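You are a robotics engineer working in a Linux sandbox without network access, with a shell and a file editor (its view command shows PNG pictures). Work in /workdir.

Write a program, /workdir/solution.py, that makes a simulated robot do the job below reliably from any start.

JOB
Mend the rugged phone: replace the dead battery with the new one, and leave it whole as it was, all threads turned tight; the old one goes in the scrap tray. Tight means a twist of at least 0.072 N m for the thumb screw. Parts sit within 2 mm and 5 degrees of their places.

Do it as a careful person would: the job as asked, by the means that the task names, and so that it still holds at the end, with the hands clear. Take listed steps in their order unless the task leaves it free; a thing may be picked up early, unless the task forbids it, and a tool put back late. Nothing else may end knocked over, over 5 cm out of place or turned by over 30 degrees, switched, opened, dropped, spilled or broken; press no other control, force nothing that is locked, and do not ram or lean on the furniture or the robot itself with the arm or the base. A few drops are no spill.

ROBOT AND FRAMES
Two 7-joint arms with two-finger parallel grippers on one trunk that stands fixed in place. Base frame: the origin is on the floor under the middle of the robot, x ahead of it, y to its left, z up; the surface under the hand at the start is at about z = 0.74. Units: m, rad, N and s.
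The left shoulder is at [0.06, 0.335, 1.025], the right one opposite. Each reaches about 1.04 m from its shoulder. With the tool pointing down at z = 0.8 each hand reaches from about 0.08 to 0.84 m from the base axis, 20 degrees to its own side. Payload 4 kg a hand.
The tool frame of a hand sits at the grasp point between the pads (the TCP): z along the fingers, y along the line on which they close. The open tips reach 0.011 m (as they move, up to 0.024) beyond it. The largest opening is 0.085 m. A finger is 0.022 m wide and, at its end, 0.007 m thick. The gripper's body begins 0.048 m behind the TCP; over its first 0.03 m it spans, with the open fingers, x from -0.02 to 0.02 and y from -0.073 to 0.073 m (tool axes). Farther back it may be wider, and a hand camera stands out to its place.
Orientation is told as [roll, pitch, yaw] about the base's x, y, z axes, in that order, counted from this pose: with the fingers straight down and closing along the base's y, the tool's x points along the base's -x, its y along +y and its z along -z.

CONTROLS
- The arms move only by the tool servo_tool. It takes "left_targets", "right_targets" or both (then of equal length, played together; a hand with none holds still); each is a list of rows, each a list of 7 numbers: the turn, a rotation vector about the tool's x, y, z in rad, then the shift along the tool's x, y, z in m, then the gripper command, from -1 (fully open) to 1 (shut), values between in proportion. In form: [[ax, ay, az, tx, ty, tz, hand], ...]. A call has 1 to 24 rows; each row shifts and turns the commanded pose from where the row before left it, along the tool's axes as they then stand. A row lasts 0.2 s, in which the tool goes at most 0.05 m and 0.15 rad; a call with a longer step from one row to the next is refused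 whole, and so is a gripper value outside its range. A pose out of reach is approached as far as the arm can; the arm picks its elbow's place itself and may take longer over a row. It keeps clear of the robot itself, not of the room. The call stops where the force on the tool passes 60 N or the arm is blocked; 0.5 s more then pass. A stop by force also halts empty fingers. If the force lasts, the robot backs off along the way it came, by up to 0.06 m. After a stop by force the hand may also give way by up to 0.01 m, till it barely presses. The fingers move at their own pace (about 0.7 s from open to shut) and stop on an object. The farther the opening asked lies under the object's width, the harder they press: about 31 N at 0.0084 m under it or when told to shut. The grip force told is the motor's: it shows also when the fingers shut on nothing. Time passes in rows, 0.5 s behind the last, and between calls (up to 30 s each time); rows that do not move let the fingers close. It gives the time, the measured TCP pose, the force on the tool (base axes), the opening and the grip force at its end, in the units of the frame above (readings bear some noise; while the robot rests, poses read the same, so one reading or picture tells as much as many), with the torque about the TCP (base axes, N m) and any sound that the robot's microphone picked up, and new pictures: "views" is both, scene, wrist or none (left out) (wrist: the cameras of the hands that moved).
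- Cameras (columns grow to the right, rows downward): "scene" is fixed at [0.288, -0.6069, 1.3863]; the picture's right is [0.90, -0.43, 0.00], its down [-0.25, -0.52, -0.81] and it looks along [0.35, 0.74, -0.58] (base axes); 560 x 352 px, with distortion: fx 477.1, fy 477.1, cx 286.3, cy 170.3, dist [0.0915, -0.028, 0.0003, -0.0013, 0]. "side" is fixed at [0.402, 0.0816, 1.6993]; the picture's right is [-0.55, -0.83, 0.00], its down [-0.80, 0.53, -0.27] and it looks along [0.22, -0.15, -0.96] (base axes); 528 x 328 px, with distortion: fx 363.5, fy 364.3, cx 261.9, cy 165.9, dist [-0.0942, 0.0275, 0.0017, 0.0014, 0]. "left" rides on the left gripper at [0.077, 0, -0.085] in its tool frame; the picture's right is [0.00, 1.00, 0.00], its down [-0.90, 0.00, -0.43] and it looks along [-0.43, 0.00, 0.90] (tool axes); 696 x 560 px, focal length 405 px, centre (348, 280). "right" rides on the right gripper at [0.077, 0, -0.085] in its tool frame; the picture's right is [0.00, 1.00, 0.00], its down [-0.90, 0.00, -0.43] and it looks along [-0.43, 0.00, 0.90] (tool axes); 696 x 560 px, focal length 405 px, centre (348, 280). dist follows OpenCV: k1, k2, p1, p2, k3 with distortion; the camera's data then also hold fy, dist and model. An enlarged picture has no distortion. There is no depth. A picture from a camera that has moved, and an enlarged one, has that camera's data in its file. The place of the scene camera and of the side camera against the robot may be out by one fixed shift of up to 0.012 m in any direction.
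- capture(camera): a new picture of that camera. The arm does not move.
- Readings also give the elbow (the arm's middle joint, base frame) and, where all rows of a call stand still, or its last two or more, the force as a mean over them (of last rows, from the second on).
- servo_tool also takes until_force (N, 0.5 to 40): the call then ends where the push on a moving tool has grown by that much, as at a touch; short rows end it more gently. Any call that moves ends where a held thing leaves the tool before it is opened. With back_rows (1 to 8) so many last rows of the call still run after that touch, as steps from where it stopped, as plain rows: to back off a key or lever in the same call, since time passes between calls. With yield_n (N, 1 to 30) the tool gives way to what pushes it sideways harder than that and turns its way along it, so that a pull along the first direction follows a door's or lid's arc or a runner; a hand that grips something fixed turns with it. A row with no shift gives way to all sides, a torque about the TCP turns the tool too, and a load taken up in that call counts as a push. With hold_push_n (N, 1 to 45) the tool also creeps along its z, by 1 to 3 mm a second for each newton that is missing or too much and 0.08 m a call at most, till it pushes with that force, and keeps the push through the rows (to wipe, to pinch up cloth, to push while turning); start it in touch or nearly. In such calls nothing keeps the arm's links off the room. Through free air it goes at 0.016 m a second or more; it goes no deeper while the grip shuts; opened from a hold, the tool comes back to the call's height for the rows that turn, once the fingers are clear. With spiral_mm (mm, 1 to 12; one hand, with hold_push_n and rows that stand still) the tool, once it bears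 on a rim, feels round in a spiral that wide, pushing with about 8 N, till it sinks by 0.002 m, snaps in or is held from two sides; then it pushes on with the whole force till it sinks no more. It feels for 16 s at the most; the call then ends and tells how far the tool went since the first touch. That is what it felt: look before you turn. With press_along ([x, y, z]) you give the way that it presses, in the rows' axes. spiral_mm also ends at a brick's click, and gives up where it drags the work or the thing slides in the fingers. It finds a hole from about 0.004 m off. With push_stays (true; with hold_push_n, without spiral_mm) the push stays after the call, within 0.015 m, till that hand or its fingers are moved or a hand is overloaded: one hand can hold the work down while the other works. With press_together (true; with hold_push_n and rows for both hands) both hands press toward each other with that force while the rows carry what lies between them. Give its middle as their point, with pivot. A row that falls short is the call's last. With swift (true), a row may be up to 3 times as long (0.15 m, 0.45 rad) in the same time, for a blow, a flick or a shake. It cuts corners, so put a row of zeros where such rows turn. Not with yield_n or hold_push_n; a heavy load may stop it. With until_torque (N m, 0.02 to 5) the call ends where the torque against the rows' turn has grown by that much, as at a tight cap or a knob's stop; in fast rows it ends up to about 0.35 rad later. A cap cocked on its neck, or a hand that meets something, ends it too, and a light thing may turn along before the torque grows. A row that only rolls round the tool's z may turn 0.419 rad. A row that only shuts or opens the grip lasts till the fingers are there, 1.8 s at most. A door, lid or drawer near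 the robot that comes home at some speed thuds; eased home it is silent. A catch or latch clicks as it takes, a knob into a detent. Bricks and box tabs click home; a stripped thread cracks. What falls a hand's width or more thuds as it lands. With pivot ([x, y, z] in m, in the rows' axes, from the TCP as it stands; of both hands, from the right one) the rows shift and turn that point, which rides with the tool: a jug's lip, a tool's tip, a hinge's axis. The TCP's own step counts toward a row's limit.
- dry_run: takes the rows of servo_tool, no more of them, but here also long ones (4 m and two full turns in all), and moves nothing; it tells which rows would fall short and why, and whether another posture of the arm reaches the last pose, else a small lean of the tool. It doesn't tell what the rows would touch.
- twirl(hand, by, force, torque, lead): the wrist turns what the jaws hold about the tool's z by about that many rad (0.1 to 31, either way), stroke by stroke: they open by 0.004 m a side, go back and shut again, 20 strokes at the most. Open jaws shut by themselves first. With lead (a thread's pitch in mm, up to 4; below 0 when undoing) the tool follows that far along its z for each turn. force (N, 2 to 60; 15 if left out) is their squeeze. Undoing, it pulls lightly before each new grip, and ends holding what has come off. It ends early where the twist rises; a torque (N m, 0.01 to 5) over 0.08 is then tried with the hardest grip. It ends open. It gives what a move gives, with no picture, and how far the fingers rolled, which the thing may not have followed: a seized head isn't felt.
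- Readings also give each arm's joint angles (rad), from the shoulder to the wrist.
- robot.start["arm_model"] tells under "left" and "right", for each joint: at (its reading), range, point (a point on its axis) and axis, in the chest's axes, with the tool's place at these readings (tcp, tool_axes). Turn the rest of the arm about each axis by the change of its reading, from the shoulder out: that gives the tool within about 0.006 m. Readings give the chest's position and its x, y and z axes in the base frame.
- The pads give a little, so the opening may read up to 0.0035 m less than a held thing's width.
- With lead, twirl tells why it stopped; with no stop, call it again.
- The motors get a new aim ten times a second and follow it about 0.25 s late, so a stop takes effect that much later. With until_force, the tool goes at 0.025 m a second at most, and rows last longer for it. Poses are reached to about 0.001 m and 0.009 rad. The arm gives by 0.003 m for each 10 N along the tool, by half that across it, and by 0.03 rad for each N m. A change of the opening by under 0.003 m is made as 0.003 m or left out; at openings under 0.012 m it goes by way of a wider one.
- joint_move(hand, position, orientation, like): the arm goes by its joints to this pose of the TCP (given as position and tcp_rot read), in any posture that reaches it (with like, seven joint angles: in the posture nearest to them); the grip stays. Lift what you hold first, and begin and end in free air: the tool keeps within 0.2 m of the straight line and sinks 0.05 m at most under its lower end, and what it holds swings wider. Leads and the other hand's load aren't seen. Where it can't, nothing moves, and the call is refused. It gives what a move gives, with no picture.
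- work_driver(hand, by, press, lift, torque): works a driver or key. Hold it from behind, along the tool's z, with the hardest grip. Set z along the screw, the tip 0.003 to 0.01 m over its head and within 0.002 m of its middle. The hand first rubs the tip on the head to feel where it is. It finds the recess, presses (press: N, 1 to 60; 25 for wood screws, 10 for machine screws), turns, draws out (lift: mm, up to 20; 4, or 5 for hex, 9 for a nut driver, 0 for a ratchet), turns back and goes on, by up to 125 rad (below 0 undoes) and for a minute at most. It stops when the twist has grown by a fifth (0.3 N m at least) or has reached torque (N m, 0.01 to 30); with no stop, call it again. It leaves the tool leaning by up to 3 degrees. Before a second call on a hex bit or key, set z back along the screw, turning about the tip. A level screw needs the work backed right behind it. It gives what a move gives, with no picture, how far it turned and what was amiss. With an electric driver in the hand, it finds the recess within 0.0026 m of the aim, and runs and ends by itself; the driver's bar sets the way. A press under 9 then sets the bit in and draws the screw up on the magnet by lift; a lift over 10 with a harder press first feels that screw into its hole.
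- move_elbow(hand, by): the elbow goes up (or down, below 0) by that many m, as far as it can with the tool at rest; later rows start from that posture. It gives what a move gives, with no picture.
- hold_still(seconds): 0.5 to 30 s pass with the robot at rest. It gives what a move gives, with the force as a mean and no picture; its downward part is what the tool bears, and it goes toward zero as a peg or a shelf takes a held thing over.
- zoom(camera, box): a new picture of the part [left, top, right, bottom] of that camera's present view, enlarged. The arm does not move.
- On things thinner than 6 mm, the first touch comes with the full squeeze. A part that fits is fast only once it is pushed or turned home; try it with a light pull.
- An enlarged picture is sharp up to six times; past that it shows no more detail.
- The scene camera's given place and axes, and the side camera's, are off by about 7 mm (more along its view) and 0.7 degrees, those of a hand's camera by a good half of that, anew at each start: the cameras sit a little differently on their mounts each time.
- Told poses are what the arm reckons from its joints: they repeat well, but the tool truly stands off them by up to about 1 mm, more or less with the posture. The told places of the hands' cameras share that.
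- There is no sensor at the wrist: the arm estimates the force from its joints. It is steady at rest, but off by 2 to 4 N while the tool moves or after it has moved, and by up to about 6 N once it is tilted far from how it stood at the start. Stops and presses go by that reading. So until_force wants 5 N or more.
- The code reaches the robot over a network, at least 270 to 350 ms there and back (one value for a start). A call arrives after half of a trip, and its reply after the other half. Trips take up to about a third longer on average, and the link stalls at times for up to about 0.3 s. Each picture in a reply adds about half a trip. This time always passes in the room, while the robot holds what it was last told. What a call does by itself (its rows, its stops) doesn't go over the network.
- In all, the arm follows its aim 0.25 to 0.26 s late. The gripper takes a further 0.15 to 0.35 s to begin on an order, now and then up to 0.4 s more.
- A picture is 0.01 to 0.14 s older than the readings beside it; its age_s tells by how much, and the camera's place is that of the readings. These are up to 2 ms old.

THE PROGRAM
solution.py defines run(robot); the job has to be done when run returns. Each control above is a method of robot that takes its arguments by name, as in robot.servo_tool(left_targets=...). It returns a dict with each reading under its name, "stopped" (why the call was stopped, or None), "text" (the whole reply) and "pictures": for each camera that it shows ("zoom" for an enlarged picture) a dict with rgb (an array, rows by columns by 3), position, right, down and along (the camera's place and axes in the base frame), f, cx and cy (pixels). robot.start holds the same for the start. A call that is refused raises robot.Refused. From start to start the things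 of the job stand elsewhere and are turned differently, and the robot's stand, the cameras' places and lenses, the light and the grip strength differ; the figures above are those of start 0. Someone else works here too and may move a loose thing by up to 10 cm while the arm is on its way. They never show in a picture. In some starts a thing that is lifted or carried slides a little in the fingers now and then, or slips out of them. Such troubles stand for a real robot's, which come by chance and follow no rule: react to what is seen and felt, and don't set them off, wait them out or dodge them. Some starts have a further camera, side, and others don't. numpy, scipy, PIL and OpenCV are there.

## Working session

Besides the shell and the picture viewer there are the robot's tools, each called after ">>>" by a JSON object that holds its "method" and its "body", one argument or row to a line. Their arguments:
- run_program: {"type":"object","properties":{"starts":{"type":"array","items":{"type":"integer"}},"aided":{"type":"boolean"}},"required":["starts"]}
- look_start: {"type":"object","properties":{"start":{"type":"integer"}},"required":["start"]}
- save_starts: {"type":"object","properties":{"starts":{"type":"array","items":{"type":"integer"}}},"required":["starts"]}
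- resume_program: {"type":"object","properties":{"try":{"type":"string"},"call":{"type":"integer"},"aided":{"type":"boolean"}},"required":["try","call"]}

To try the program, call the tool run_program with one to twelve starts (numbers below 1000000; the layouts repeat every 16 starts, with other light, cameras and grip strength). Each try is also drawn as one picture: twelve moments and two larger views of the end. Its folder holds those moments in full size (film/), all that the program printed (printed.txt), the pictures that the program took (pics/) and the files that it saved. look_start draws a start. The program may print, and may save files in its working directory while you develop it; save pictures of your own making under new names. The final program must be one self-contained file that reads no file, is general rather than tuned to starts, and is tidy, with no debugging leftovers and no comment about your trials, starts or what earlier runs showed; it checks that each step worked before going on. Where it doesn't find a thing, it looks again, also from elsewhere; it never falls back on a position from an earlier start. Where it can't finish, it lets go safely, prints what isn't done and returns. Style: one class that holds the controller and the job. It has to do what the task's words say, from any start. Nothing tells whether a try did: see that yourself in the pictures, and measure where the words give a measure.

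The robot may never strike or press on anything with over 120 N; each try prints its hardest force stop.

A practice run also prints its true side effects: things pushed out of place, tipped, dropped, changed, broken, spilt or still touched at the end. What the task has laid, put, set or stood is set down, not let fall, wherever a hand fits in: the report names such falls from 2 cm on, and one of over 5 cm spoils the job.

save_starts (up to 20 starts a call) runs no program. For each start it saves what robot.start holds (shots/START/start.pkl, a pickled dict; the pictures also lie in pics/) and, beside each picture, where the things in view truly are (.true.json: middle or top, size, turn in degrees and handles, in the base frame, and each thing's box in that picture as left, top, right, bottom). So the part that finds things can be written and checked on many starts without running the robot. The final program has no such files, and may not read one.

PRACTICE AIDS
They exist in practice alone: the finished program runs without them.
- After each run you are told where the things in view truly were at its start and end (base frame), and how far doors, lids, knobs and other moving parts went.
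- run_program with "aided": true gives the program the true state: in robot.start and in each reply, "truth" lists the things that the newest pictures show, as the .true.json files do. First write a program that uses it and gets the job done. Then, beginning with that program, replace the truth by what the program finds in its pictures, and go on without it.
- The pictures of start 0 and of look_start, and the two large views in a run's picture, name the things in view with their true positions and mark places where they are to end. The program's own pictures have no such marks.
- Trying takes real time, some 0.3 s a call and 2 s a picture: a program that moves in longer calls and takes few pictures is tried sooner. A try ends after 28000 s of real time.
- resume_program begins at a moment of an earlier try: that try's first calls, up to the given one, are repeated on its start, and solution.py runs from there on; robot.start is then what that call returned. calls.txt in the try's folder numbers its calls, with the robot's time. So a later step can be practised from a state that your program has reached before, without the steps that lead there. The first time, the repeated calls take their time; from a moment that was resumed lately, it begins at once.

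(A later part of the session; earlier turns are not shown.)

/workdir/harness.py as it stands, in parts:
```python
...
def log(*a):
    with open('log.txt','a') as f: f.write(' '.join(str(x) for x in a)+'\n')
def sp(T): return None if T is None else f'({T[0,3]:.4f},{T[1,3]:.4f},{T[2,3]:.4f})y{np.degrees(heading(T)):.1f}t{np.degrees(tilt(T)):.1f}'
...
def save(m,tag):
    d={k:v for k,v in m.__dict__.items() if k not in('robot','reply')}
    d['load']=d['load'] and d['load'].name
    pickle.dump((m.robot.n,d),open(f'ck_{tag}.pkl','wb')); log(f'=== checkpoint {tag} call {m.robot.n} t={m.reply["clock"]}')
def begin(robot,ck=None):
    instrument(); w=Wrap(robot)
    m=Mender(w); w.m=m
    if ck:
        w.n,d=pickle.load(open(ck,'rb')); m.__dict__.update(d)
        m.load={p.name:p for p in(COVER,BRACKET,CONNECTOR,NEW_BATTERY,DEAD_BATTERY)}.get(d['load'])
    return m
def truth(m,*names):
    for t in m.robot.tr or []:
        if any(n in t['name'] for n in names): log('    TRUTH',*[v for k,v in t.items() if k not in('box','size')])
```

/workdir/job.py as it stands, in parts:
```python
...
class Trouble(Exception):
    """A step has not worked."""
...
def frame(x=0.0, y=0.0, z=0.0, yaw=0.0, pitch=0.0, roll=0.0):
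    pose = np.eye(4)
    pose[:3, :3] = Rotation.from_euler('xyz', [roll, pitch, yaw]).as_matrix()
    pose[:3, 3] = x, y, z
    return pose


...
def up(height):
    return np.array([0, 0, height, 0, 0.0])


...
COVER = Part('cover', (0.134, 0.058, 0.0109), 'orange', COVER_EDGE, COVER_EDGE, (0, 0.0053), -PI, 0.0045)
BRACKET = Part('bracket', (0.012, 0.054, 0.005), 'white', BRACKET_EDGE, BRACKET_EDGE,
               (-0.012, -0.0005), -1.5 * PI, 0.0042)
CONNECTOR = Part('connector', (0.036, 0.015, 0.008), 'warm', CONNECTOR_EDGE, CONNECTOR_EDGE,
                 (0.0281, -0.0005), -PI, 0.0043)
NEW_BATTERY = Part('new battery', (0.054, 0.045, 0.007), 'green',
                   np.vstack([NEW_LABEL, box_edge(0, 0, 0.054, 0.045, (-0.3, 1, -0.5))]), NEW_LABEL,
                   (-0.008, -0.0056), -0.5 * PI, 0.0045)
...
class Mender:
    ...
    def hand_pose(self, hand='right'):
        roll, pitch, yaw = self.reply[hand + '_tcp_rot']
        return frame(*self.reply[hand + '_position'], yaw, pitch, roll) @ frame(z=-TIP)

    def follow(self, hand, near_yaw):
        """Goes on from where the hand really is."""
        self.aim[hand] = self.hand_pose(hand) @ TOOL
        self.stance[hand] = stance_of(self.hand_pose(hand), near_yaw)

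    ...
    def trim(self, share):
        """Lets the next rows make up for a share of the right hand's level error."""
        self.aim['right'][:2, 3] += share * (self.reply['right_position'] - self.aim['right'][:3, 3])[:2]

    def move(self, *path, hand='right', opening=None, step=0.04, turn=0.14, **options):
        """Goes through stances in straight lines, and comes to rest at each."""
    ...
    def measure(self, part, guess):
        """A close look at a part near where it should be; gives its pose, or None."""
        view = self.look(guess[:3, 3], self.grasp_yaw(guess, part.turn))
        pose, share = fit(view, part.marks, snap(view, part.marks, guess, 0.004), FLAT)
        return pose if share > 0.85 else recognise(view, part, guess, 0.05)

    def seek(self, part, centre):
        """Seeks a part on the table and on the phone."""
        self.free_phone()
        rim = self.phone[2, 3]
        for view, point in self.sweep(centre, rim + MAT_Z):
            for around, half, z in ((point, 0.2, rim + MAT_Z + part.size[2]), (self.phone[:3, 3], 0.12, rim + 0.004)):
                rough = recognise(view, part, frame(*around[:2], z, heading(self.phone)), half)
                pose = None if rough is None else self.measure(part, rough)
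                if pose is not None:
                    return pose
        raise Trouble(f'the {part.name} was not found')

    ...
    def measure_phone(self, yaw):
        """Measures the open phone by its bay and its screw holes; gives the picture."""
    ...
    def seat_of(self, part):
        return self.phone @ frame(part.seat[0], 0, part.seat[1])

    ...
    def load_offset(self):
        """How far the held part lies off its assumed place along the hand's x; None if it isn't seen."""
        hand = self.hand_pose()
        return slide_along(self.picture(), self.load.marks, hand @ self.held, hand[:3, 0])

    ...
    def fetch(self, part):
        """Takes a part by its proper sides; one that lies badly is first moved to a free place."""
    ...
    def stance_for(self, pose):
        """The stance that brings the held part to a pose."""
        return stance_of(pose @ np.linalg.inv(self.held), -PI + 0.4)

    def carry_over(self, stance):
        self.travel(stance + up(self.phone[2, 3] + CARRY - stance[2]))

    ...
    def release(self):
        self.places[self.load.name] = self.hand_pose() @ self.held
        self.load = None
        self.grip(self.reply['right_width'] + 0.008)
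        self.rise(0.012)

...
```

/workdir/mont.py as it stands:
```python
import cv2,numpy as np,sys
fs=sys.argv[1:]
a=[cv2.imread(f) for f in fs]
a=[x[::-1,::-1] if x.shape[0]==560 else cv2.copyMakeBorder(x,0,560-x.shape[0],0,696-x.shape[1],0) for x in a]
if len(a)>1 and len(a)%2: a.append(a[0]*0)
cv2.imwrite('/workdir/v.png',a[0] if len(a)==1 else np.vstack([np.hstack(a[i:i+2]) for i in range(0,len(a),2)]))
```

View /workdir/v.png

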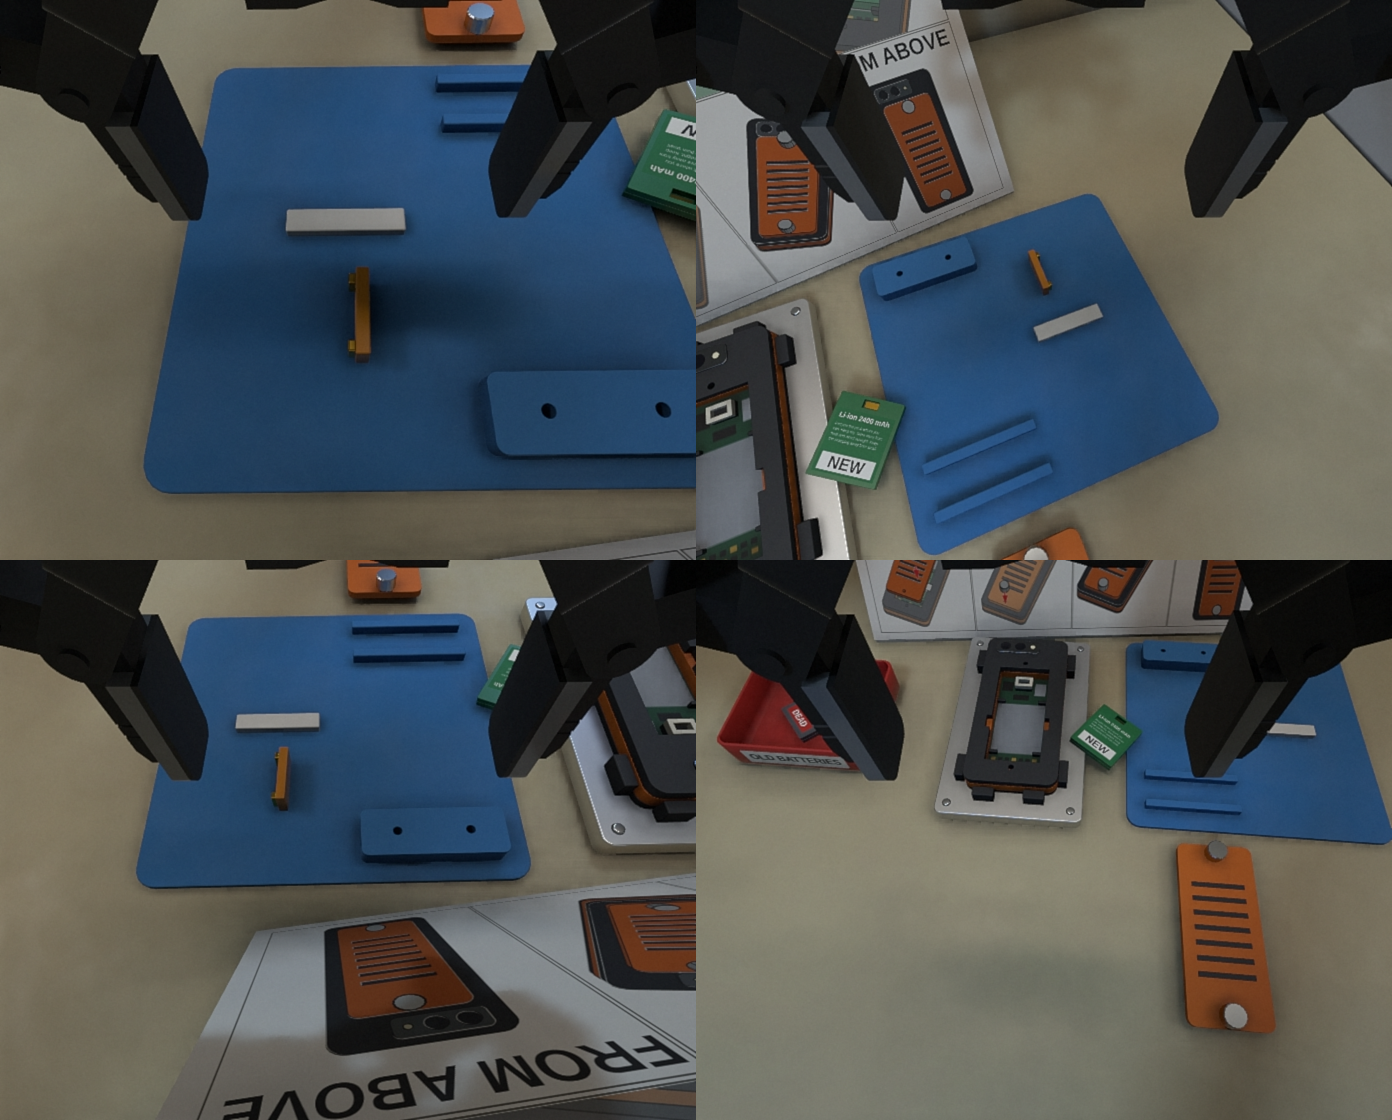

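```bash
cd /workdir; python - <<'E'
s=open('harness.py').read()
s=s.replace("""        m.load={p.name""","""        dev=np.linalg.norm(robot.start['right_position']-m.aim['right'][:3,3]); log('resume deviation',dev)
        if dev>0.003: print('DIVERGED',dev)
        m.follow('right',m.stance['right'][3])
        m.load={p.name""")
open('harness.py','w').write(s)
s=open('job.py').read()
s=s.replace("""                pose = None if rough is None else self.measure(part, rough)
                if pose is not None:
                    return pose
""","""                if rough is not None and abs(rough[2, 3] - z) < 0.025 and rough[0, 3] < self.phone[0, 3] + 0.14:
                    pose = self.measure(part, rough)
                    if pose is not None:
                        return pose
""")
open('job.py','w').write(s)
E
cat > solution.py <<'E'
import sys; sys.path.insert(0,'/workdir')
from harness import *
def rel(m,part): return (np.linalg.inv(m.seat_of(part))@m.hand_pose()@m.held)[:3,3]*1e3
def probe(m,part,offs,hover,force=5,stop=None):
    seat=m.seat_of(part)
    for o in offs:
        st=m.stance_for(seat@frame(o[0]/1e3,o[1]/1e3))
        hov=st+up(hover)
        m.move(hov,step=0.004); m.trim(0.5)
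        a=rel(m,part)
        m.move(st+up(-0.006),step=0.0018,until_force=force)
        b=rel(m,part)
        print(part.name,o,'hover',a[:2].round(1),'end',b.round(1),m.reply['right_wrist_force'],m.clicks)
        m.trim(0.3)
        if m.clicks or (stop and b[2]<stop) or o is offs[-1]: return
        m.move(m.stance['right']+up(hov[2]-m.stance['right'][2]),step=0.004)
def get(m,part):
    m.measure_phone(part.turn); log(sp(m.phone))
    for k in range(3):
        try:
            m.fetch(part)
            m.carry_over(m.stance_for(m.seat_of(part))); print('offset',m.load_offset()); return
        except Trouble as t: print(t)
    raise Trouble('x')
def push(m,part):
    st=m.stance_for(m.seat_of(part))
    for f in (8,14,20,28):
        m.move(m.stance['right']+up(st[2]-0.012-m.stance['right'][2]),step=0.0012,until_force=f); print(f,rel(m,part).round(1),m.reply['right_wrist_force'],m.clicks)
    m.release(); m.measure(part,m.seat_of(part)); truth(m,part.name,'phone'); m.clicks=0
def run(robot):
    m=begin(robot,'/workdir/runs/029_start1/ck_scrap.pkl')
    m.places[NEW_BATTERY.name]=frame(0.627,-0.194,0.7512,-0.61)
    get(m,NEW_BATTERY)
    probe(m,NEW_BATTERY,[(0,0),(0,-0.7),(0,0.7),(-0.7,0),(0.7,0),(-0.7,-0.7),(0,0)],0.015,stop=1.5)
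    m.release(); m.measure(NEW_BATTERY,m.seat_of(NEW_BATTERY)); truth(m,'new','phone'); save(m,'bat_in')
    get(m,CONNECTOR)
    probe(m,CONNECTOR,[(1.7,0),(1,0),(-1.7,0),(-1,0),(0,1.7),(0,1),(0,-1.7),(0,-1),(0,0)],0.007)
    print('offset',m.load_offset())
    push(m,CONNECTOR); save(m,'conn_in')
    get(m,BRACKET)
    probe(m,BRACKET,[(1.7,0),(1,0),(-1.7,0),(-1,0),(0,1.7),(0,1),(0,-1.7),(0,-1),(0,0)],0.008)
    print('offset',m.load_offset())
    push(m,BRACKET); save(m,'brack_in')
    get(m,COVER)
    probe(m,COVER,[(1.7,0),(1,0),(-1.7,0),(-1,0),(0,1.7),(0,1),(0,-1.7),(0,-1),(0,0)],0.008)
    print('offset',m.load_offset())
    m.release(); m.measure(COVER,m.seat_of(COVER)); truth(m,'cover','phone','screw'); save(m,'cover_in')
E
```

```text
(no output)
```

>>> {"method": "resume_program", "body": {
  "try": "runs/029_start1",
  "call": 165,
  "aided": true
}}

```text
start 1: the program ran to its end; ended at 750 s after 168 calls; force stops 0; side effects: none; picture: runs/032_start1/film.png
truly, at the start (base frame, m): new battery middle [0.627, -0.194, 0.747], turned -125.0 degrees; back cover middle [0.619, -0.02, 0.769], turned -90.0 degrees; thumb screw middle [0.56, -0.02, 0.775], turned -90.0 degrees; thumb screw middle [0.678, -0.02, 0.775], turned -90.0 degrees; fix scrap top [0.618, 0.17, 0.744], turned -90.0 degrees; scrap tray middle [0.618, 0.17, 0.755], turned -90.0 degrees; rugged phone middle [0.628, -0.02, 0.762], turned -90.0 degrees; leaflet middle [0.846, -0.051, 0.873], turned -84.0 degrees
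truly, at the end (base frame, m): new battery middle [0.611, -0.02, 0.76], turned -90.0 degrees; back cover middle [0.619, -0.02, 0.769], turned -90.0 degrees; battery connector middle [0.647, -0.021, 0.765], turned -90.0 degrees; battery bracket middle [0.607, -0.021, 0.767], turned -90.0 degrees; thumb screw middle [0.56, -0.021, 0.778], turned -23.0 degrees; thumb screw middle [0.678, -0.02, 0.778], turned -19.0 degrees; dead battery middle [0.624, 0.173, 0.747], turned -138.0 degrees; fix scrap top [0.618, 0.17, 0.744], turned -90.0 degrees; rugged phone middle [0.628, -0.021, 0.762], turned -90.0 degrees; scrap tray middle [0.618, 0.17, 0.755], turned -90.0 degrees; leaflet middle [0.846, -0.051, 0.873], turned -84.0 degrees
r [-0.2 -0.1] end [0.2 0.1 0. ] [-1.7, -0.2, 0.4] 0
offset 5.000000000000794e-05
connector (1.7, 0) hover [ 1.2 -0.2] end [2.2 0.6 2.9] [-0.5, -0.3, 1.2] 0
connector (1, 0) hover [ 1.4 -0.3] end [0.2 0.2 1.8] [-1.9, -2.6, 0.1] 0
connector (-1.7, 0) hover [-1.5  0.1] end [-1.3  0.1  2.3] [0.1, -0.5, 2.1] 0
connector (-1, 0) hover [-1.5 -0.1] end [-0.4 -0.   1.3] [0.0, 0.3, 0.4] 0
connector (0, 1.7) hover [0.2 1.7] end [0.5 2.3 2.8] [-0.1, -0.2, 2.3] 0
connector (0, 1) hover [-0.2  1. ] end [-0.3  0.8  1.2] [-0.1, -0.7, 0.3] 0
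connector (0, -1.7) hover [-0.5 -1. ] end [-0.1 -1.5  3.1] [2.3, -1.0, 1.9] 0
connector (0, -1) hover [-0.2 -1.5] end [ 0.1 -0.2  1.3] [-0.8, -1.4, -0.4] 0
connector (0, 0) hover [ 0.5 -0. ] end [-0.8  0.2  1.5] [-0.4, -0.4, 1.9] 0
offset 5.000000000000794e-05
8 [0.1 0.4 1.3] [0.1, -1.1, 2.3] 0
14 [0.2 0.5 1.3] [-1.0, -0.4, 2.3] 0
20 [0.2 0.6 1.3] [-0.6, -0.9, 3.1] 0
28 [-0.3  0.1  0. ] [-7.0, -4.9, 19.4] 0
offset None
bracket (1.7, 0) hover [2.1 0. ] end [2.3 0.1 5.8] [-1.5, -0.6, -0.3] 0
bracket (1, 0) hover [ 0.9 -0.1] end [ 1.1 -0.1  5.9] [1.6, -1.7, 0.1] 0
bracket (-1.7, 0) hover [-1.1  0.5] end [-1.9 -0.3  6. ] [-1.8, 0.3, 1.3] 0
bracket (-1, 0) hover [-1.4  0.1] end [-0.7  0.5  6. ] [0.7, -1.1, -1.3] 0
bracket (0, 1.7) hover [-0.4  1.3] end [0.3 2.  5.9] [-0.4, 0.3, -0.3] 0
bracket (0, 1) hover [0.7 0.8] end [0.1 1.1 1.3] [-0.6, 0.3, 1.1] 0
bracket (0, -1.7) hover [-0.5 -1.4] end [-0.2 -1.2  5.8] [-0.8, 0.0, 0.0] 0
bracket (0, -1) hover [-0.2 -1.5] end [ 0.5 -0.8  5.9] [0.4, -0.4, 0.3] 0
bracket (0, 0) hover [-0.3  0.7] end [0.5 0.  5.9] [-1.4, -1.1, -1.4] 0
offset 5.000000000000794e-05
8 [0.7 0.  5.9] [-0.4, -1.4, -1.1] 0
14 [0.2 0.5 1.3] [-1.4, -2.1, 3.1] 0
20 [-0.2  0.2  0.1] [-0.7, -1.4, 1.2] 0
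28 [-0.1  0.3  0.1] [-6.1, -4.3, 16.6] 0
offset 5.000000000000794e-05
cover (1.7, 0) hover [ 1.9 -0.3] end [3.1 0.4 6.2] [-1.6, -1.2, 0.0] 0
cover (1, 0) hover [ 1.  -0.4] end [0.8 0.5 0.8] [-0.3, -0.8, 0.1] 0
cover (-1.7, 0) hover [-1.1 -0.3] end [-1.3  0.4  0.8] [1.4, 0.6, 1.5] 0
cover (-1, 0) hover [-1.8  0.2] end [-0.6  0.8  0.6] [-0.2, -0.3, -0.6] 0
cover (0, 1.7) hover [-0.4  1.5] end [-0.   1.4  0.7] [0.6, -1.0, 0.6] 0
cover (0, 1) hover [-0.3  1.4] end [0.2 1.3 0.6] [-1.2, -1.7, -0.6] 0
cover (0, -1.7) hover [ 0.1 -1.1] end [-0.  -0.9  0.7] [-1.3, 0.3, 0.9] 0
cover (0, -1) hover [-0.8 -1.1] end [ 0.8 -1.9  6.6] [0.3, -0.4, 1.5] 0
cover (0, 0) hover [ 0.3 -0.4] end [0.2 0.2 0.5] [-1.5, -0.3, 0.1] 0
offset 5.000000000000794e-05
```

```bash
cd /workdir; head -12 runs/032_start1/printed.txt; grep -n "heard\|TRUTH\|checkpoint\|load_offset() =\|measure(.*=\|'until_force': \(8\|14\|20\|28\)" runs/032_start1/log.txt | cut -c1-330; ls runs/032_start1/pics | grep right.png | tail -24 | tr '\n' ' '
```

```text
the new battery slipped out of the fingers
offset -0.00019999999999999272
new battery (0, 0) hover [-0.2 -0.1] end [0.2 0.1 0. ] [-1.7, -0.2, 0.4] 0
offset 5.000000000000794e-05
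connector (1.7, 0) hover [ 1.2 -0.2] end [2.2 0.6 2.9] [-0.5, -0.3, 1.2] 0
connector (1, 0) hover [ 1.4 -0.3] end [0.2 0.2 1.8] [-1.9, -2.6, 0.1] 0
connector (-1.7, 0) hover [-1.5  0.1] end [-1.3  0.1  2.3] [0.1, -0.5, 2.1] 0
connector (-1, 0) hover [-1.5 -0.1] end [-0.4 -0.   1.3] [0.0, 0.3, 0.4] 0
connector (0, 1.7) hover [0.2 1.7] end [0.5 2.3 2.8] [-0.1, -0.2, 2.3] 0
connector (0, 1) hover [-0.2  1. ] end [-0.3  0.8  1.2] [-0.1, -0.7, 0.3] 0
connector (0, -1.7) hover [-0.5 -1. ] end [-0.1 -1.5  3.1] [2.3, -1.0, 1.9] 0
connector (0, -1) hover [-0.2 -1.5] end [ 0.1 -0.2  1.3] [-0.8, -1.4, -0.4] 0
12:    measure(new battery, (0.6270,-0.1940,0.7512)y-35.0t0.0) = (0.6273,-0.1939,0.7512)y-34.9t0.0
22:    load_offset() = -0.0001
58:    measure(new battery, (0.6163,-0.0489,0.7778)y-9.3t0.0) = (0.6168,-0.0489,0.7778)y-9.2t0.0
69:    load_offset() = 0.0005
75:    load_offset() = -0.0002
86:    measure(new battery, (0.6116,-0.0210,0.7641)y0.3t0.0) = (0.6116,-0.0202,0.7641)y0.3t0.0
87:    TRUTH new battery [0.612, -0.02, 0.76] -90.0 0 [0.757, 0.764]
88:    TRUTH rugged phone [0.629, -0.021, 0.762] -90.0 0 [0.752, 0.771]
89:=== checkpoint bat_in call 196 t=511.2
100:    measure(connector, (0.6850,-0.2541,0.7522)y5.7t0.0) = (0.6846,-0.2541,0.7522)y5.9t0.0
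110:    load_offset() = 0.0004
116:    load_offset() = 0.0001
163:    load_offset() = 0.0001
164:      [236] r13 {'until_force': 8} t=580.1 p=[0.6483, -0.0202, 0.7897] e=[ 0.2  0.3 13.3] r=[-0.004, -0.003, -3.141] F=[0.1, -1.1, 2.3] Tz=-0.09 w=0.0147 g=27.3  row 7 (right hand): FORCE; the commanded pose now lies on the row's line, as far along as the tool got 
165:      [237] r13 {'until_force': 14} t=583.1 p=[0.6484, -0.0201, 0.7897] e=[ 0.3  0.4 13.3] r=[-0.004, -0.003, -3.141] F=[-1.0, -0.4, 2.3] Tz=-0.13 w=0.0147 g=27.4  row 10 (right hand): FORCE; the commanded pose now lies on the row's line, as far along as the tool got 
166:      [238] r13 {'until_force': 20} t=586.7 p=[0.6484, -0.02, 0.7897] e=[ 0.3  0.5 13.3] r=[-0.004, -0.003, -3.141] F=[-0.6, -0.9, 3.1] Tz=-0.13 w=0.0147 g=27.6  row 13 (right hand): FORCE; the commanded pose now lies on the row's line, as far along as the tool got 
167:      [239] r13 {'until_force': 28} t=590.3 p=[0.6479, -0.0205, 0.7884] e=[-0.2 -0.  12. ] r=[-0.004, -0.003, -3.141] F=[-7.0, -4.9, 19.4] Tz=-0.15 w=0.0147 g=27.5   ['heard: snap']
174:    measure(connector, (0.6474,-0.0205,0.7692)y0.1t0.0) = (0.6473,-0.0205,0.7692)y0.2t0.0
175:    TRUTH battery connector [0.648, -0.021, 0.765] -90.0 0 [0.761, 0.77]
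176:    TRUTH rugged phone [0.629, -0.021, 0.762] -90.0 0 [0.752, 0.771]
177:=== checkpoint conn_in call 243 t=596.2
188:    measure(bracket, (0.6380,-0.2669,0.7492)y0.0t0.0) = (0.6378,-0.2676,0.7492)y0.2t0.0
198:    load_offset() = 0.0027
250:    load_offset() = 0.0001
251:      [283] r16 {'until_force': 8} t=660.1 p=[0.6082, -0.0227, 0.7947] e=[ 0.7 -0.  17.9] r=[-0.004, -0.004, 1.573] F=[-0.4, -1.4, -1.1] Tz=-0.06 w=0.012 g=25.1  row 6 (right hand): FORCE; the commanded pose now lies on the row's line, as far along as the tool got 
252:      [284] r16 {'until_force': 14} t=663.2 p=[0.6079, -0.0223, 0.7901] e=[ 0.3  0.4 13.3] r=[0.004, -0.007, 1.572] F=[-1.4, -2.1, 3.1] Tz=0.0 w=0.012 g=25.1  row 11 (right hand): FORCE; the commanded pose now lies on the row's line, as far along as the tool got 
253:      [285] r13 {'until_force': 20} t=666.5 p=[0.6074, -0.0226, 0.7889] e=[-0.2  0.1 12.1] r=[0.002, -0.007, 1.572] F=[-0.7, -1.4, 1.2] Tz=-0.04 w=0.012 g=25.2  row 12 (right hand): FORCE; the commanded pose now lies on the row's line, as far along as the tool got ['heard: snap']
254:      [286] r12 {'until_force': 28} t=669.7 p=[0.6075, -0.0226, 0.7889] e=[-0.1  0.1 12.1] r=[0.0, -0.01, 1.571] F=[-6.1, -4.3, 16.6] Tz=-0.03 w=0.012 g=25.2   
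261:    measure(bracket, (0.6076,-0.0204,0.7692)y0.2t0.0) = (0.6073,-0.0199,0.7692)y0.2t0.0
262:    TRUTH battery bracket [0.607, -0.021, 0.767] -90.0 0 [0.764, 0.77]
263:    TRUTH rugged phone [0.628, -0.021, 0.762] -90.0 0 [0.752, 0.771]
264:=== checkpoint brack_in call 290 t=675.7
275:    measure(cover, (0.4451,-0.1877,0.7508)y0.2t0.0) = (0.4445,-0.1882,0.7508)y0.3t0.0
285:    load_offset() = 0.0000
291:    load_offset() = 0.0001
338:    load_offset() = 0.0001
345:    measure(cover, (0.6192,-0.0204,0.7750)y0.2t0.0) = (0.6191,-0.0200,0.7750)y0.2t0.0
346:    TRUTH back cover [0.619, -0.02, 0.769] -90.0 0 [0.764, 0.775]
347:    TRUTH thumb screw [0.56, -0.021, 0.778] -23.0 0 [0.769, 0.787]
348:    TRUTH thumb screw [0.678, -0.02, 0.778] -19.0 0 [0.769, 0.787]
349:    TRUTH rugged phone [0.628, -0.021, 0.762] -90.0 0 [0.752, 0.771]
350:=== checkpoint cover_in call 333 t=749.4
223_right.png 225_right.png 227_right.png 232_right.png 236_right.png 242_right.png 244_right.png 246_right.png 252_right.png 255_right.png 283_right.png 292_right.png 294_right.png 296_right.png 301_right.png 305_right.png 333_right.png 341_right.png 343_right.png 346_right.png 351_right.png 354_right.png 382_right.png 386_right.png 
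```

```bash
cd /workdir; sed -n '13,66p;186,204p' runs/032_start1/log.txt | grep -v "spot(" | cut -c1-220; python mont.py runs/032_start1/pics/{296,301,305,333}_right.png
```

```text
    find(new battery) = (0.6273,-0.1939,0.7512)y-34.9t0.0
  >take(new battery, (0.6273,-0.1939,0.7512)y-34.9t0.0, -1.5708)
      [170] r7  t=455.9 p=[0.6269, -0.1935, 0.7752] e=[-0.4  0.4 -0.9] r=[-0.002, 0.002, -2.178] F=[0.3, 0.4, 0.2] Tz=0.11 w=0.0632 g=0.0   
      [171] r13 {'until_force': 6} t=459.2 p=[0.6272, -0.1939, 0.7623] e=[-0.1 -0.   9.3] r=[0.0, 0.002, -2.178] F=[-1.7, -1.3, 0.6] Tz=0.21 w=0.0632 g=0.0  row 12 (right hand): FORCE; the commanded pose now lies on the 
    touch(0.7381) = 0.7383
      [172] r4  t=460.9 p=[0.6274, -0.1938, 0.7666] e=[ 0.   0.  -0.2] r=[-0.002, 0.002, -2.178] F=[0.1, 1.3, -0.4] Tz=0.05 w=0.0632 g=0.0   
      [173] r1  t=462.4 p=[0.6273, -0.1939, 0.7663] e=[-0.1 -0.1 -0.5] r=[-0.002, 0.002, -2.178] F=[0.2, 1.7, -0.8] Tz=0.05 w=0.0541 g=25.9   
  >load_offset()
      [174] capture
    load_offset() = -0.0001
      [175] r6  t=465.1 p=[0.6272, -0.194, 0.7739] e=[-0.2 -0.2 -0.9] r=[-0.002, 0.002, -2.178] F=[-0.7, 1.3, -2.9] Tz=-0.1 w=0.0541 g=25.8   
    take(new battery, (0.6273,-0.1939,0.7512)y-34.9t0.0, -1.5708) = True
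      [176] r10  t=467.5 p=[0.6116, -0.0211, 0.8124] e=[ 0.   0.1 -0.3] r=[0.002, 0.0, -1.569] F=[0.0, 0.2, -0.1] Tz=0.23 w=0.0451 g=0.0  row 8 (right hand): the held thing left the tool; the commanded pose is now the me
  >lose_load()
  >fetch(new battery)
  >find(new battery)
  >seek(new battery, [ 0.6116 -0.0211     nan])
  >free_phone()
      [177] r11  t=470.7 p=[0.5463, -0.0286, 0.9594] e=[0.4 0.2 0.2] r=[0.002, 0.0, 0.117] F=[0.4, -1.2, 0.5] Tz=-0.06 w=0.0851 g=0.2   
      [178] capture
    match(view, new battery, (0.6116,-0.0211,0.7512)y0.3t0.0) = [(0.6043,-0.0205,0.7541)y3.3t16.4, 0.3067] cpu0.2
    match(view, new battery, (0.6406,-0.0501,0.7512)y84.0t0.0) = [(0.6414,-0.0482,0.7466)y80.7t0.0, 0.4267] cpu0.3
    match(view, new battery, (0.6406,-0.0501,0.7512)y-96.0t0.0) = [(0.6398,-0.0532,0.7481)y-98.9t0.0, 0.4467] cpu0.3
    recognise(view, new battery, (0.6116,-0.0211,0.7512)y0.3t0.0, 0.2000) = None cpu3.3
    match(view, new battery, (0.6196,-0.0209,0.7737)y0.3t0.0) = [(0.6201,-0.0234,0.7730)y3.0t0.0, 0.2133] cpu0.3
    match(view, new battery, (0.6286,-0.0479,0.7737)y84.0t0.0) = [(0.6227,-0.0441,0.7766)y80.4t0.0, 0.3600] cpu0.3
    match(view, new battery, (0.6286,-0.0479,0.7737)y-96.0t0.0) = [(0.6200,-0.0538,0.7784)y-99.1t0.0, 0.4067] cpu0.2
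    recognise(view, new battery, (0.6196,-0.0209,0.7737)y0.3t0.0, 0.1200) = None cpu1.6
      [179] r6  t=478.4 p=[0.4953, -0.1653, 0.9593] e=[-0.4  0.2  0. ] r=[0.001, 0.0, -0.084] F=[-1.1, 1.1, 0.6] Tz=-0.02 w=0.0851 g=0.1   
      [180] capture
    match(view, new battery, (0.5616,-0.1711,0.7512)y0.3t0.0) = [(0.5671,-0.1759,0.7515)y0.2t0.0, 0.1200] cpu0.1
    match(view, new battery, (0.6446,-0.0401,0.7512)y84.0t0.0) = [(0.6440,-0.0365,0.7505)y80.3t0.0, 0.3600] cpu0.2
    match(view, new battery, (0.6446,-0.0401,0.7512)y-96.0t0.0) = [(0.6563,-0.0318,0.7332)y-101.7t5.4, 0.4133] cpu0.2
    recognise(view, new battery, (0.5616,-0.1711,0.7512)y0.3t0.0, 0.2000) = None cpu2.8
    match(view, new battery, (0.6196,-0.0209,0.7737)y0.3t0.0) = [(0.6137,-0.0315,0.7870)y-9.0t0.0, 0.2533] cpu0.2
    match(view, new battery, (0.6146,-0.0499,0.7737)y-12.0t0.0) = [(0.6163,-0.0489,0.7778)y-9.3t0.0, 0.8200] cpu0.1
    match(view, new battery, (0.6146,-0.0499,0.7737)y168.0t0.0) = [(0.6164,-0.0487,0.7772)y170.8t0.0, 0.5067] cpu0.2
    recognise(view, new battery, (0.6196,-0.0209,0.7737)y0.3t0.0, 0.1200) = (0.6163,-0.0489,0.7778)y-9.3t0.0 cpu1.2
  >measure(new battery, (0.6163,-0.0489,0.7778)y-9.3t0.0)
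      [181] r8  t=485.7 p=[0.6148, -0.0546, 0.8424] e=[-0.6 -0.4 -0.4] r=[0.002, 0.0, -1.735] F=[-0.3, -1.3, -0.8] Tz=0.09 w=0.0851 g=0.1   
      [182] capture
    measure(new battery, (0.6163,-0.0489,0.7778)y-9.3t0.0) = (0.6168,-0.0489,0.7778)y-9.2t0.0
    seek(new battery, [ 0.6116 -0.0211     nan]) = (0.6168,-0.0489,0.7778)y-9.2t0.0
    find(new battery) = (0.6168,-0.0489,0.7778)y-9.2t0.0
  >take(new battery, (0.6168,-0.0489,0.7778)y-9.2t0.0, -1.5708)
      [183] r4  t=488.0 p=[0.6173, -0.0486, 0.803] e=[0.4 0.3 0.4] r=[0.002, 0.0, -1.735] F=[-0.6, 0.3, -2.3] Tz=0.06 w=0.0632 g=0.0   
      [184] r13 {'until_force': 6} t=490.9 p=[0.6164, -0.0487, 0.7882] e=[-0.4  0.1  8.5] r=[0.0, 0.0, -1.735] F=[-0.3, 0.5, 1.8] Tz=0.01 w=0.0632 g=0.1  row 10 (right hand): FORCE; the commanded pose now lies on the row
    touch(0.7647) = 0.7642
      [185] r4  t=492.6 p=[0.6167, -0.0487, 0.7926] e=[-0.1  0.4 -0.1] r=[0.002, 0.0, -1.735] F=[0.4, -0.8, -2.1] Tz=-0.07 w=0.0632 g=0.1   
      [186] r1  t=494.1 p=[0.6168, -0.0488, 0.7925] e=[ 0.   0.3 -0.2] r=[0.002, 0.0, -1.735] F=[0.4, -0.8, -1.9] Tz=-0.08 w=0.0541 g=26.2   
      [246] r8  t=603.0 p=[0.6377, -0.2618, 0.813] e=[-0.3 -0.3 -1.2] r=[-0.002, -0.007, 1.571] F=[1.0, 0.3, 0.4] Tz=0.1 w=0.0851 g=0.0   
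      [247] capture
    measure(bracket, (0.6380,-0.2669,0.7492)y0.0t0.0) = (0.6378,-0.2676,0.7492)y0.2t0.0
    find(bracket) = (0.6378,-0.2676,0.7492)y0.2t0.0
  >take(bracket, (0.6378,-0.2676,0.7492)y0.2t0.0, -4.7124)
      [248] r6  t=605.7 p=[0.6373, -0.2664, 0.7794] e=[-0.5  1.1 -0.5] r=[0.0, -0.004, 1.573] F=[0.3, 0.3, 0.1] Tz=-0.04 w=0.0216 g=0.1   
      [249] r12 {'until_force': 6} t=608.4 p=[0.6381, -0.2674, 0.7682] e=[0.3 0.2 9.3] r=[0.0, -0.004, 1.573] F=[0.0, -1.7, 3.0] Tz=0.02 w=0.0216 g=0.2  row 9 (right hand): FORCE; the commanded pose now lies on the row's
    touch(0.7440) = 0.7442
      [250] r2  t=609.6 p=[0.6382, -0.2674, 0.7692] e=[ 0.4  0.3 -0. ] r=[0.0, -0.004, 1.573] F=[0.0, -0.9, 0.5] Tz=-0.03 w=0.0216 g=0.0   
      [251] r1  t=611.1 p=[0.6382, -0.2674, 0.7691] e=[ 0.4  0.3 -0.1] r=[0.0, -0.004, 1.573] F=[-0.8, -0.9, 0.5] Tz=-0.04 w=0.012 g=25.6   
  >load_offset()
      [252] capture
    load_offset() = 0.0027
      [253] r6  t=613.9 p=[0.6379, -0.2675, 0.7767] e=[ 0.1  0.2 -0.5] r=[0.0, -0.004, 1.573] F=[-0.6, -0.1, -0.3] Tz=-0.1 w=0.012 g=25.0   
    take(bracket, (0.6378,-0.2676,0.7492)y0.2t0.0, -4.7124) = True
      [254] r12  t=617.2 p=[0.6074, -0.0228, 0.8135] e=[-0.2 -0.1  0.8] r=[0.0, -0.004, 1.573] F=[-0.5, -0.9, -0.6] Tz=-0.07 w=0.012 g=24.6   
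  >load_offset()
      [255] capture
      [256] r5  t=619.7 p=[0.6097, -0.0227, 0.7978] e=[0.4 0.  1. ] r=[0.0, -0.004, 1.573] F=[-1.0, -1.4, 1.1] Tz=-0.02 w=0.012 g=25.0   
```

View /workdir/v.png

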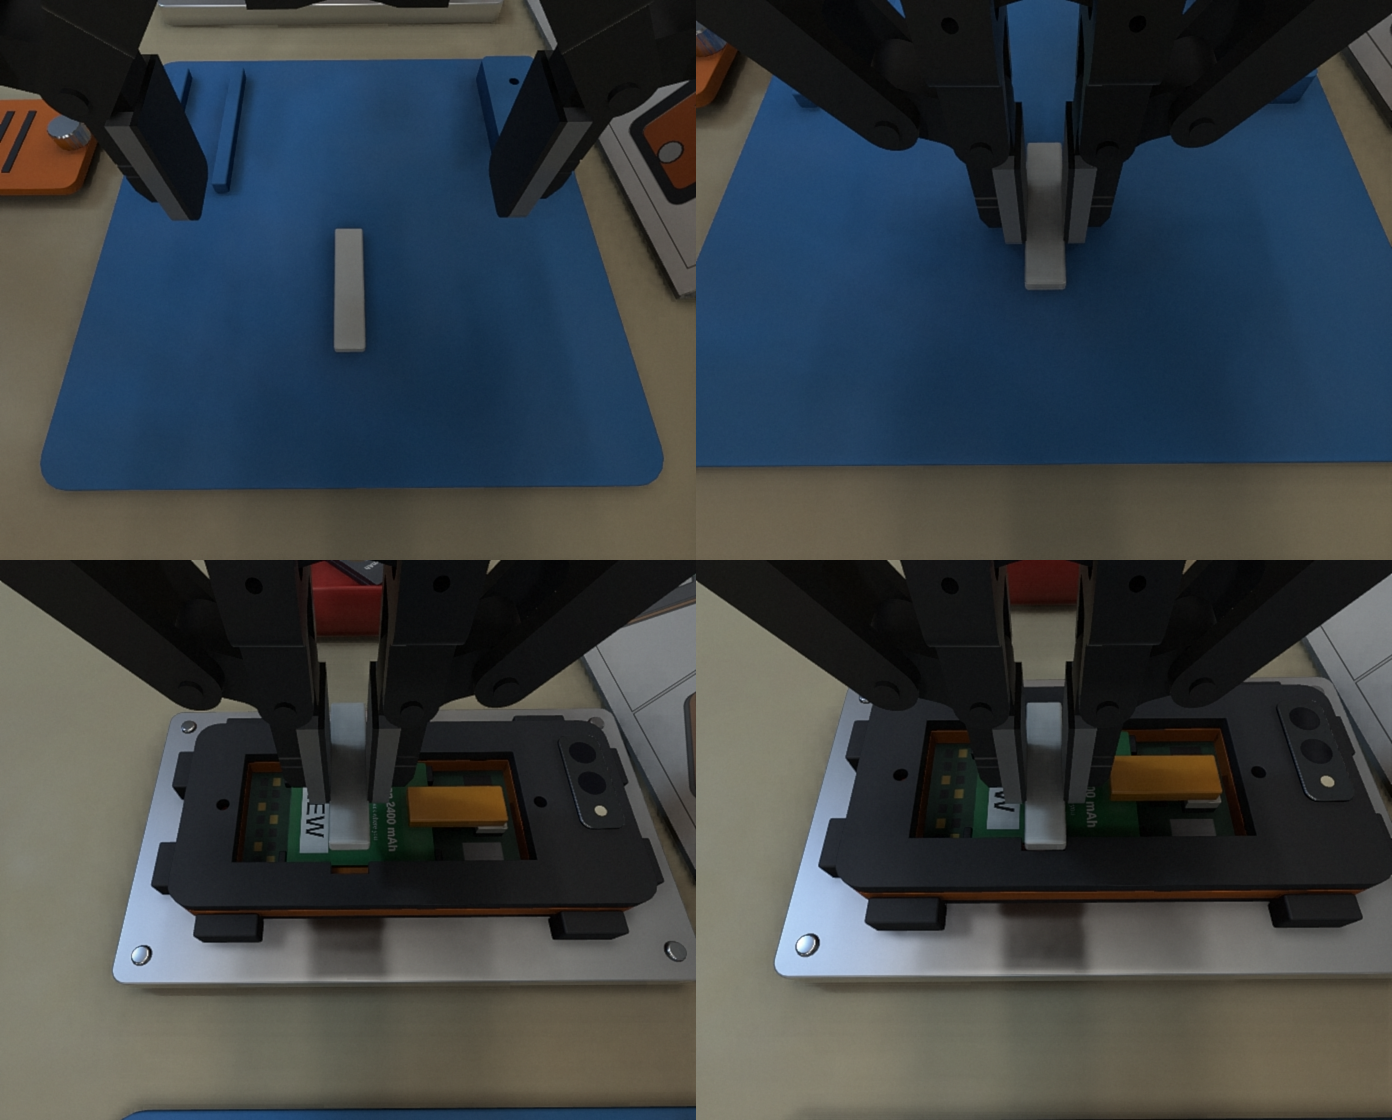

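```bash
cd /workdir; grep -l "until_torque" runs/*/solution.py; for d in $(grep -l "until_torque" runs/*/solution.py | xargs -n1 dirname); do echo == $d; cat $d/solution.py | tail -32 | cut -c1-220; cat $d/printed.txt | cut -c1-200 | tail -45; done | head -230
```

```text
runs/023_start1/solution.py
== runs/023_start1
import sys; sys.path.insert(0,'/workdir')
from lib import *
def run(robot):
    a=A(robot)
    S=np.array([0.619-0.059+0.0002,-0.0215,0.7995])
    yawto(a,S+[0,0,0.04],0,0,-1.0,0,w=0.026); a.move(S,step=0.01,still=1); a.grip(0.010)
    def tr():
        a.cap(); a.ptruth('thumb')
    tr()
    a.roll(-0.8,0.0007); tr()
    for i in range(8):
        a.send([[0,0,0.15,0,0,0,a.g['right']]]+[[0,0,0,0,0,0,a.g['right']]]*2,tag='step')
    tr()
    a.roll(1.2); tr()
    a.roll(-1.2); tr()
    a.roll(2.4,step=0.15,until_torque=0.1); tr()
    a.grip(0.026); a.roll(-1.5)
    r=a.call('twirl',hand='right',by=1.0,force=15,torque=0.1,lead=0.7); print(r['text'][-900:]); a.c['right']=a.pose(); a.g['right']=g_of(r['right_width']); tr()
[10] step t=15.7 p=[0.5606, -0.0215, 0.8004] r=[0.002, 0.003, -0.796] F=[0.8, -0.7, 1.6] T=[-0.03, 0.08, 0.02] w=0.0157 gf=18.6  
[11] step t=17.2 p=[0.5605, -0.0216, 0.8004] r=[0.002, 0.004, -0.945] F=[-1.7, -1.2, 0.4] T=[0.01, -0.26, 0.05] w=0.0157 gf=18.5  
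[12] step t=18.8 p=[0.5604, -0.0217, 0.8003] r=[0.002, 0.003, -1.094] F=[-0.4, 0.6, -0.1] T=[-0.12, 0.02, -0.06] w=0.0157 gf=19.2  
[13] step t=20.3 p=[0.5602, -0.0218, 0.8003] r=[0.0, 0.005, -1.251] F=[-0.7, 0.6, 0.0] T=[-0.23, 0.21, 0.06] w=0.0157 gf=19.3  
[14] step t=21.9 p=[0.5601, -0.0218, 0.8001] r=[0.0, 0.005, -1.398] F=[0.4, -0.5, -0.1] T=[-0.1, 0.34, 0.01] w=0.0152 gf=18.5  
     thumb screw [0.56, -0.021, 0.775] [0.016, 0.016, 0.018] -100.0 0 [0.766, 0.784]
     thumb screw [0.678, -0.02, 0.775] [0.016, 0.016, 0.018] -90.0 0 [0.766, 0.784]
[16] roll 1.2 t=24.1 p=[0.5594, -0.0208, 0.8001] r=[-0.004, 0.0, -2.604] F=[-1.5, 2.1, 0.1] T=[-0.21, 0.21, 0.0] w=0.0152 gf=17.9  
     thumb screw [0.56, -0.021, 0.775] [0.016, 0.016, 0.018] -109.0 0 [0.766, 0.784]
     thumb screw [0.678, -0.021, 0.775] [0.016, 0.016, 0.018] -90.0 0 [0.766, 0.784]
[18] roll -1.2 t=26.4 p=[0.5607, -0.0219, 0.8] r=[0.0, -0.001, -1.394] F=[-0.4, -0.3, 1.2] T=[0.08, -0.06, 0.12] w=0.0152 gf=18.6  
     thumb screw [0.56, -0.021, 0.775] [0.016, 0.016, 0.018] -69.0 0 [0.766, 0.784]
     thumb screw [0.678, -0.021, 0.775] [0.016, 0.016, 0.018] -90.0 0 [0.766, 0.784]
[20] roll 2.4 t=29.2 p=[0.5599, -0.0215, 0.7999] r=[0.002, 0.0, -2.108] F=[-2.3, -0.2, 1.0] T=[0.01, -0.39, -0.04] w=0.0152 gf=18.3 stopped in row 7 (right hand): the torque grew by the amount asked; 
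     thumb screw [0.56, -0.021, 0.775] [0.016, 0.016, 0.018] -105.0 0 [0.766, 0.784]
     thumb screw [0.678, -0.021, 0.775] [0.016, 0.016, 0.018] -90.0 0 [0.766, 0.784]
[22] grip 0.026 t=31.2 p=[0.5599, -0.0216, 0.7998] r=[0.002, 0.0, -2.106] F=[-2.5, -0.6, 1.1] T=[0.04, -0.35, 0.0] w=0.0264 gf=0.0  
[23] roll -1.5 t=33.5 p=[0.5604, -0.0218, 0.7998] r=[0.0, 0.0, -0.605] F=[0.4, -0.2, 1.1] T=[-0.05, 0.15, 0.02] w=0.0264 gf=0.0  
[24] twirl t=45.2 p=[0.5603, -0.0206, 0.7998] r=[0.002, 0.0, -0.623] F=[-0.7, -0.2, 1.1] T=[-0.1, -0.23, -0.07] w=0.024 gf=0.0 the twist at the wrist rose to the torque asked for ['fingers rolled: 0.0
clock: 45.2
left_position: [0.5025, 0.2064, 1.0333]
left_tcp_rot: [-0.002, 0.0, 0.002]
left_wrist_force: [-0.2, 0.2, 0.1]
left_mean force: [-0.22, 0.13, 0.0]
left_ft_torque: [-0.1, -0.08, -0.07]
left_width: 0.0851
left_gripper_force: 0.0
left_joint angles: [-0.122, 0.442, -0.607, 1.417, 0.251, 1.361, 2.648]
left_elbow: [0.2349, 0.3579, 1.4069]
right_position: [0.5603, -0.0206, 0.7998]
right_tcp_rot: [0.002, 0.0, -0.623]
right_wrist_force: [-0.7, -0.2, 1.1]
right_mean force: [-0.72, -0.18, 1.06]
right_ft_torque: [-0.1, -0.23, -0.07]
right_width: 0.024
right_gripper_force: 0.0
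right_joint angles: [0.138, 1.105, -0.939, 1.253, 0.883, 1.199, 1.417]
right_elbow: [0.431, -0.2861, 1.2179]
chest position: [-0.0, 0.0001, 1.0248]
chest axes: [[1.0, 0.0, 0.0], [0.0, 1.0, 0.0], [0.0, 0.0, 1.0]]
fingers rolled: 0.017
strokes: 2
stopped: the twist at the wrist rose to the torque asked for
     thumb screw [0.56, -0.021, 0.775] [0.016, 0.016, 0.018] -111.0 0 [0.766, 0.784]
     thumb screw [0.678, -0.02, 0.775] [0.016, 0.016, 0.018] -90.0 0 [0.766, 0.784]
```

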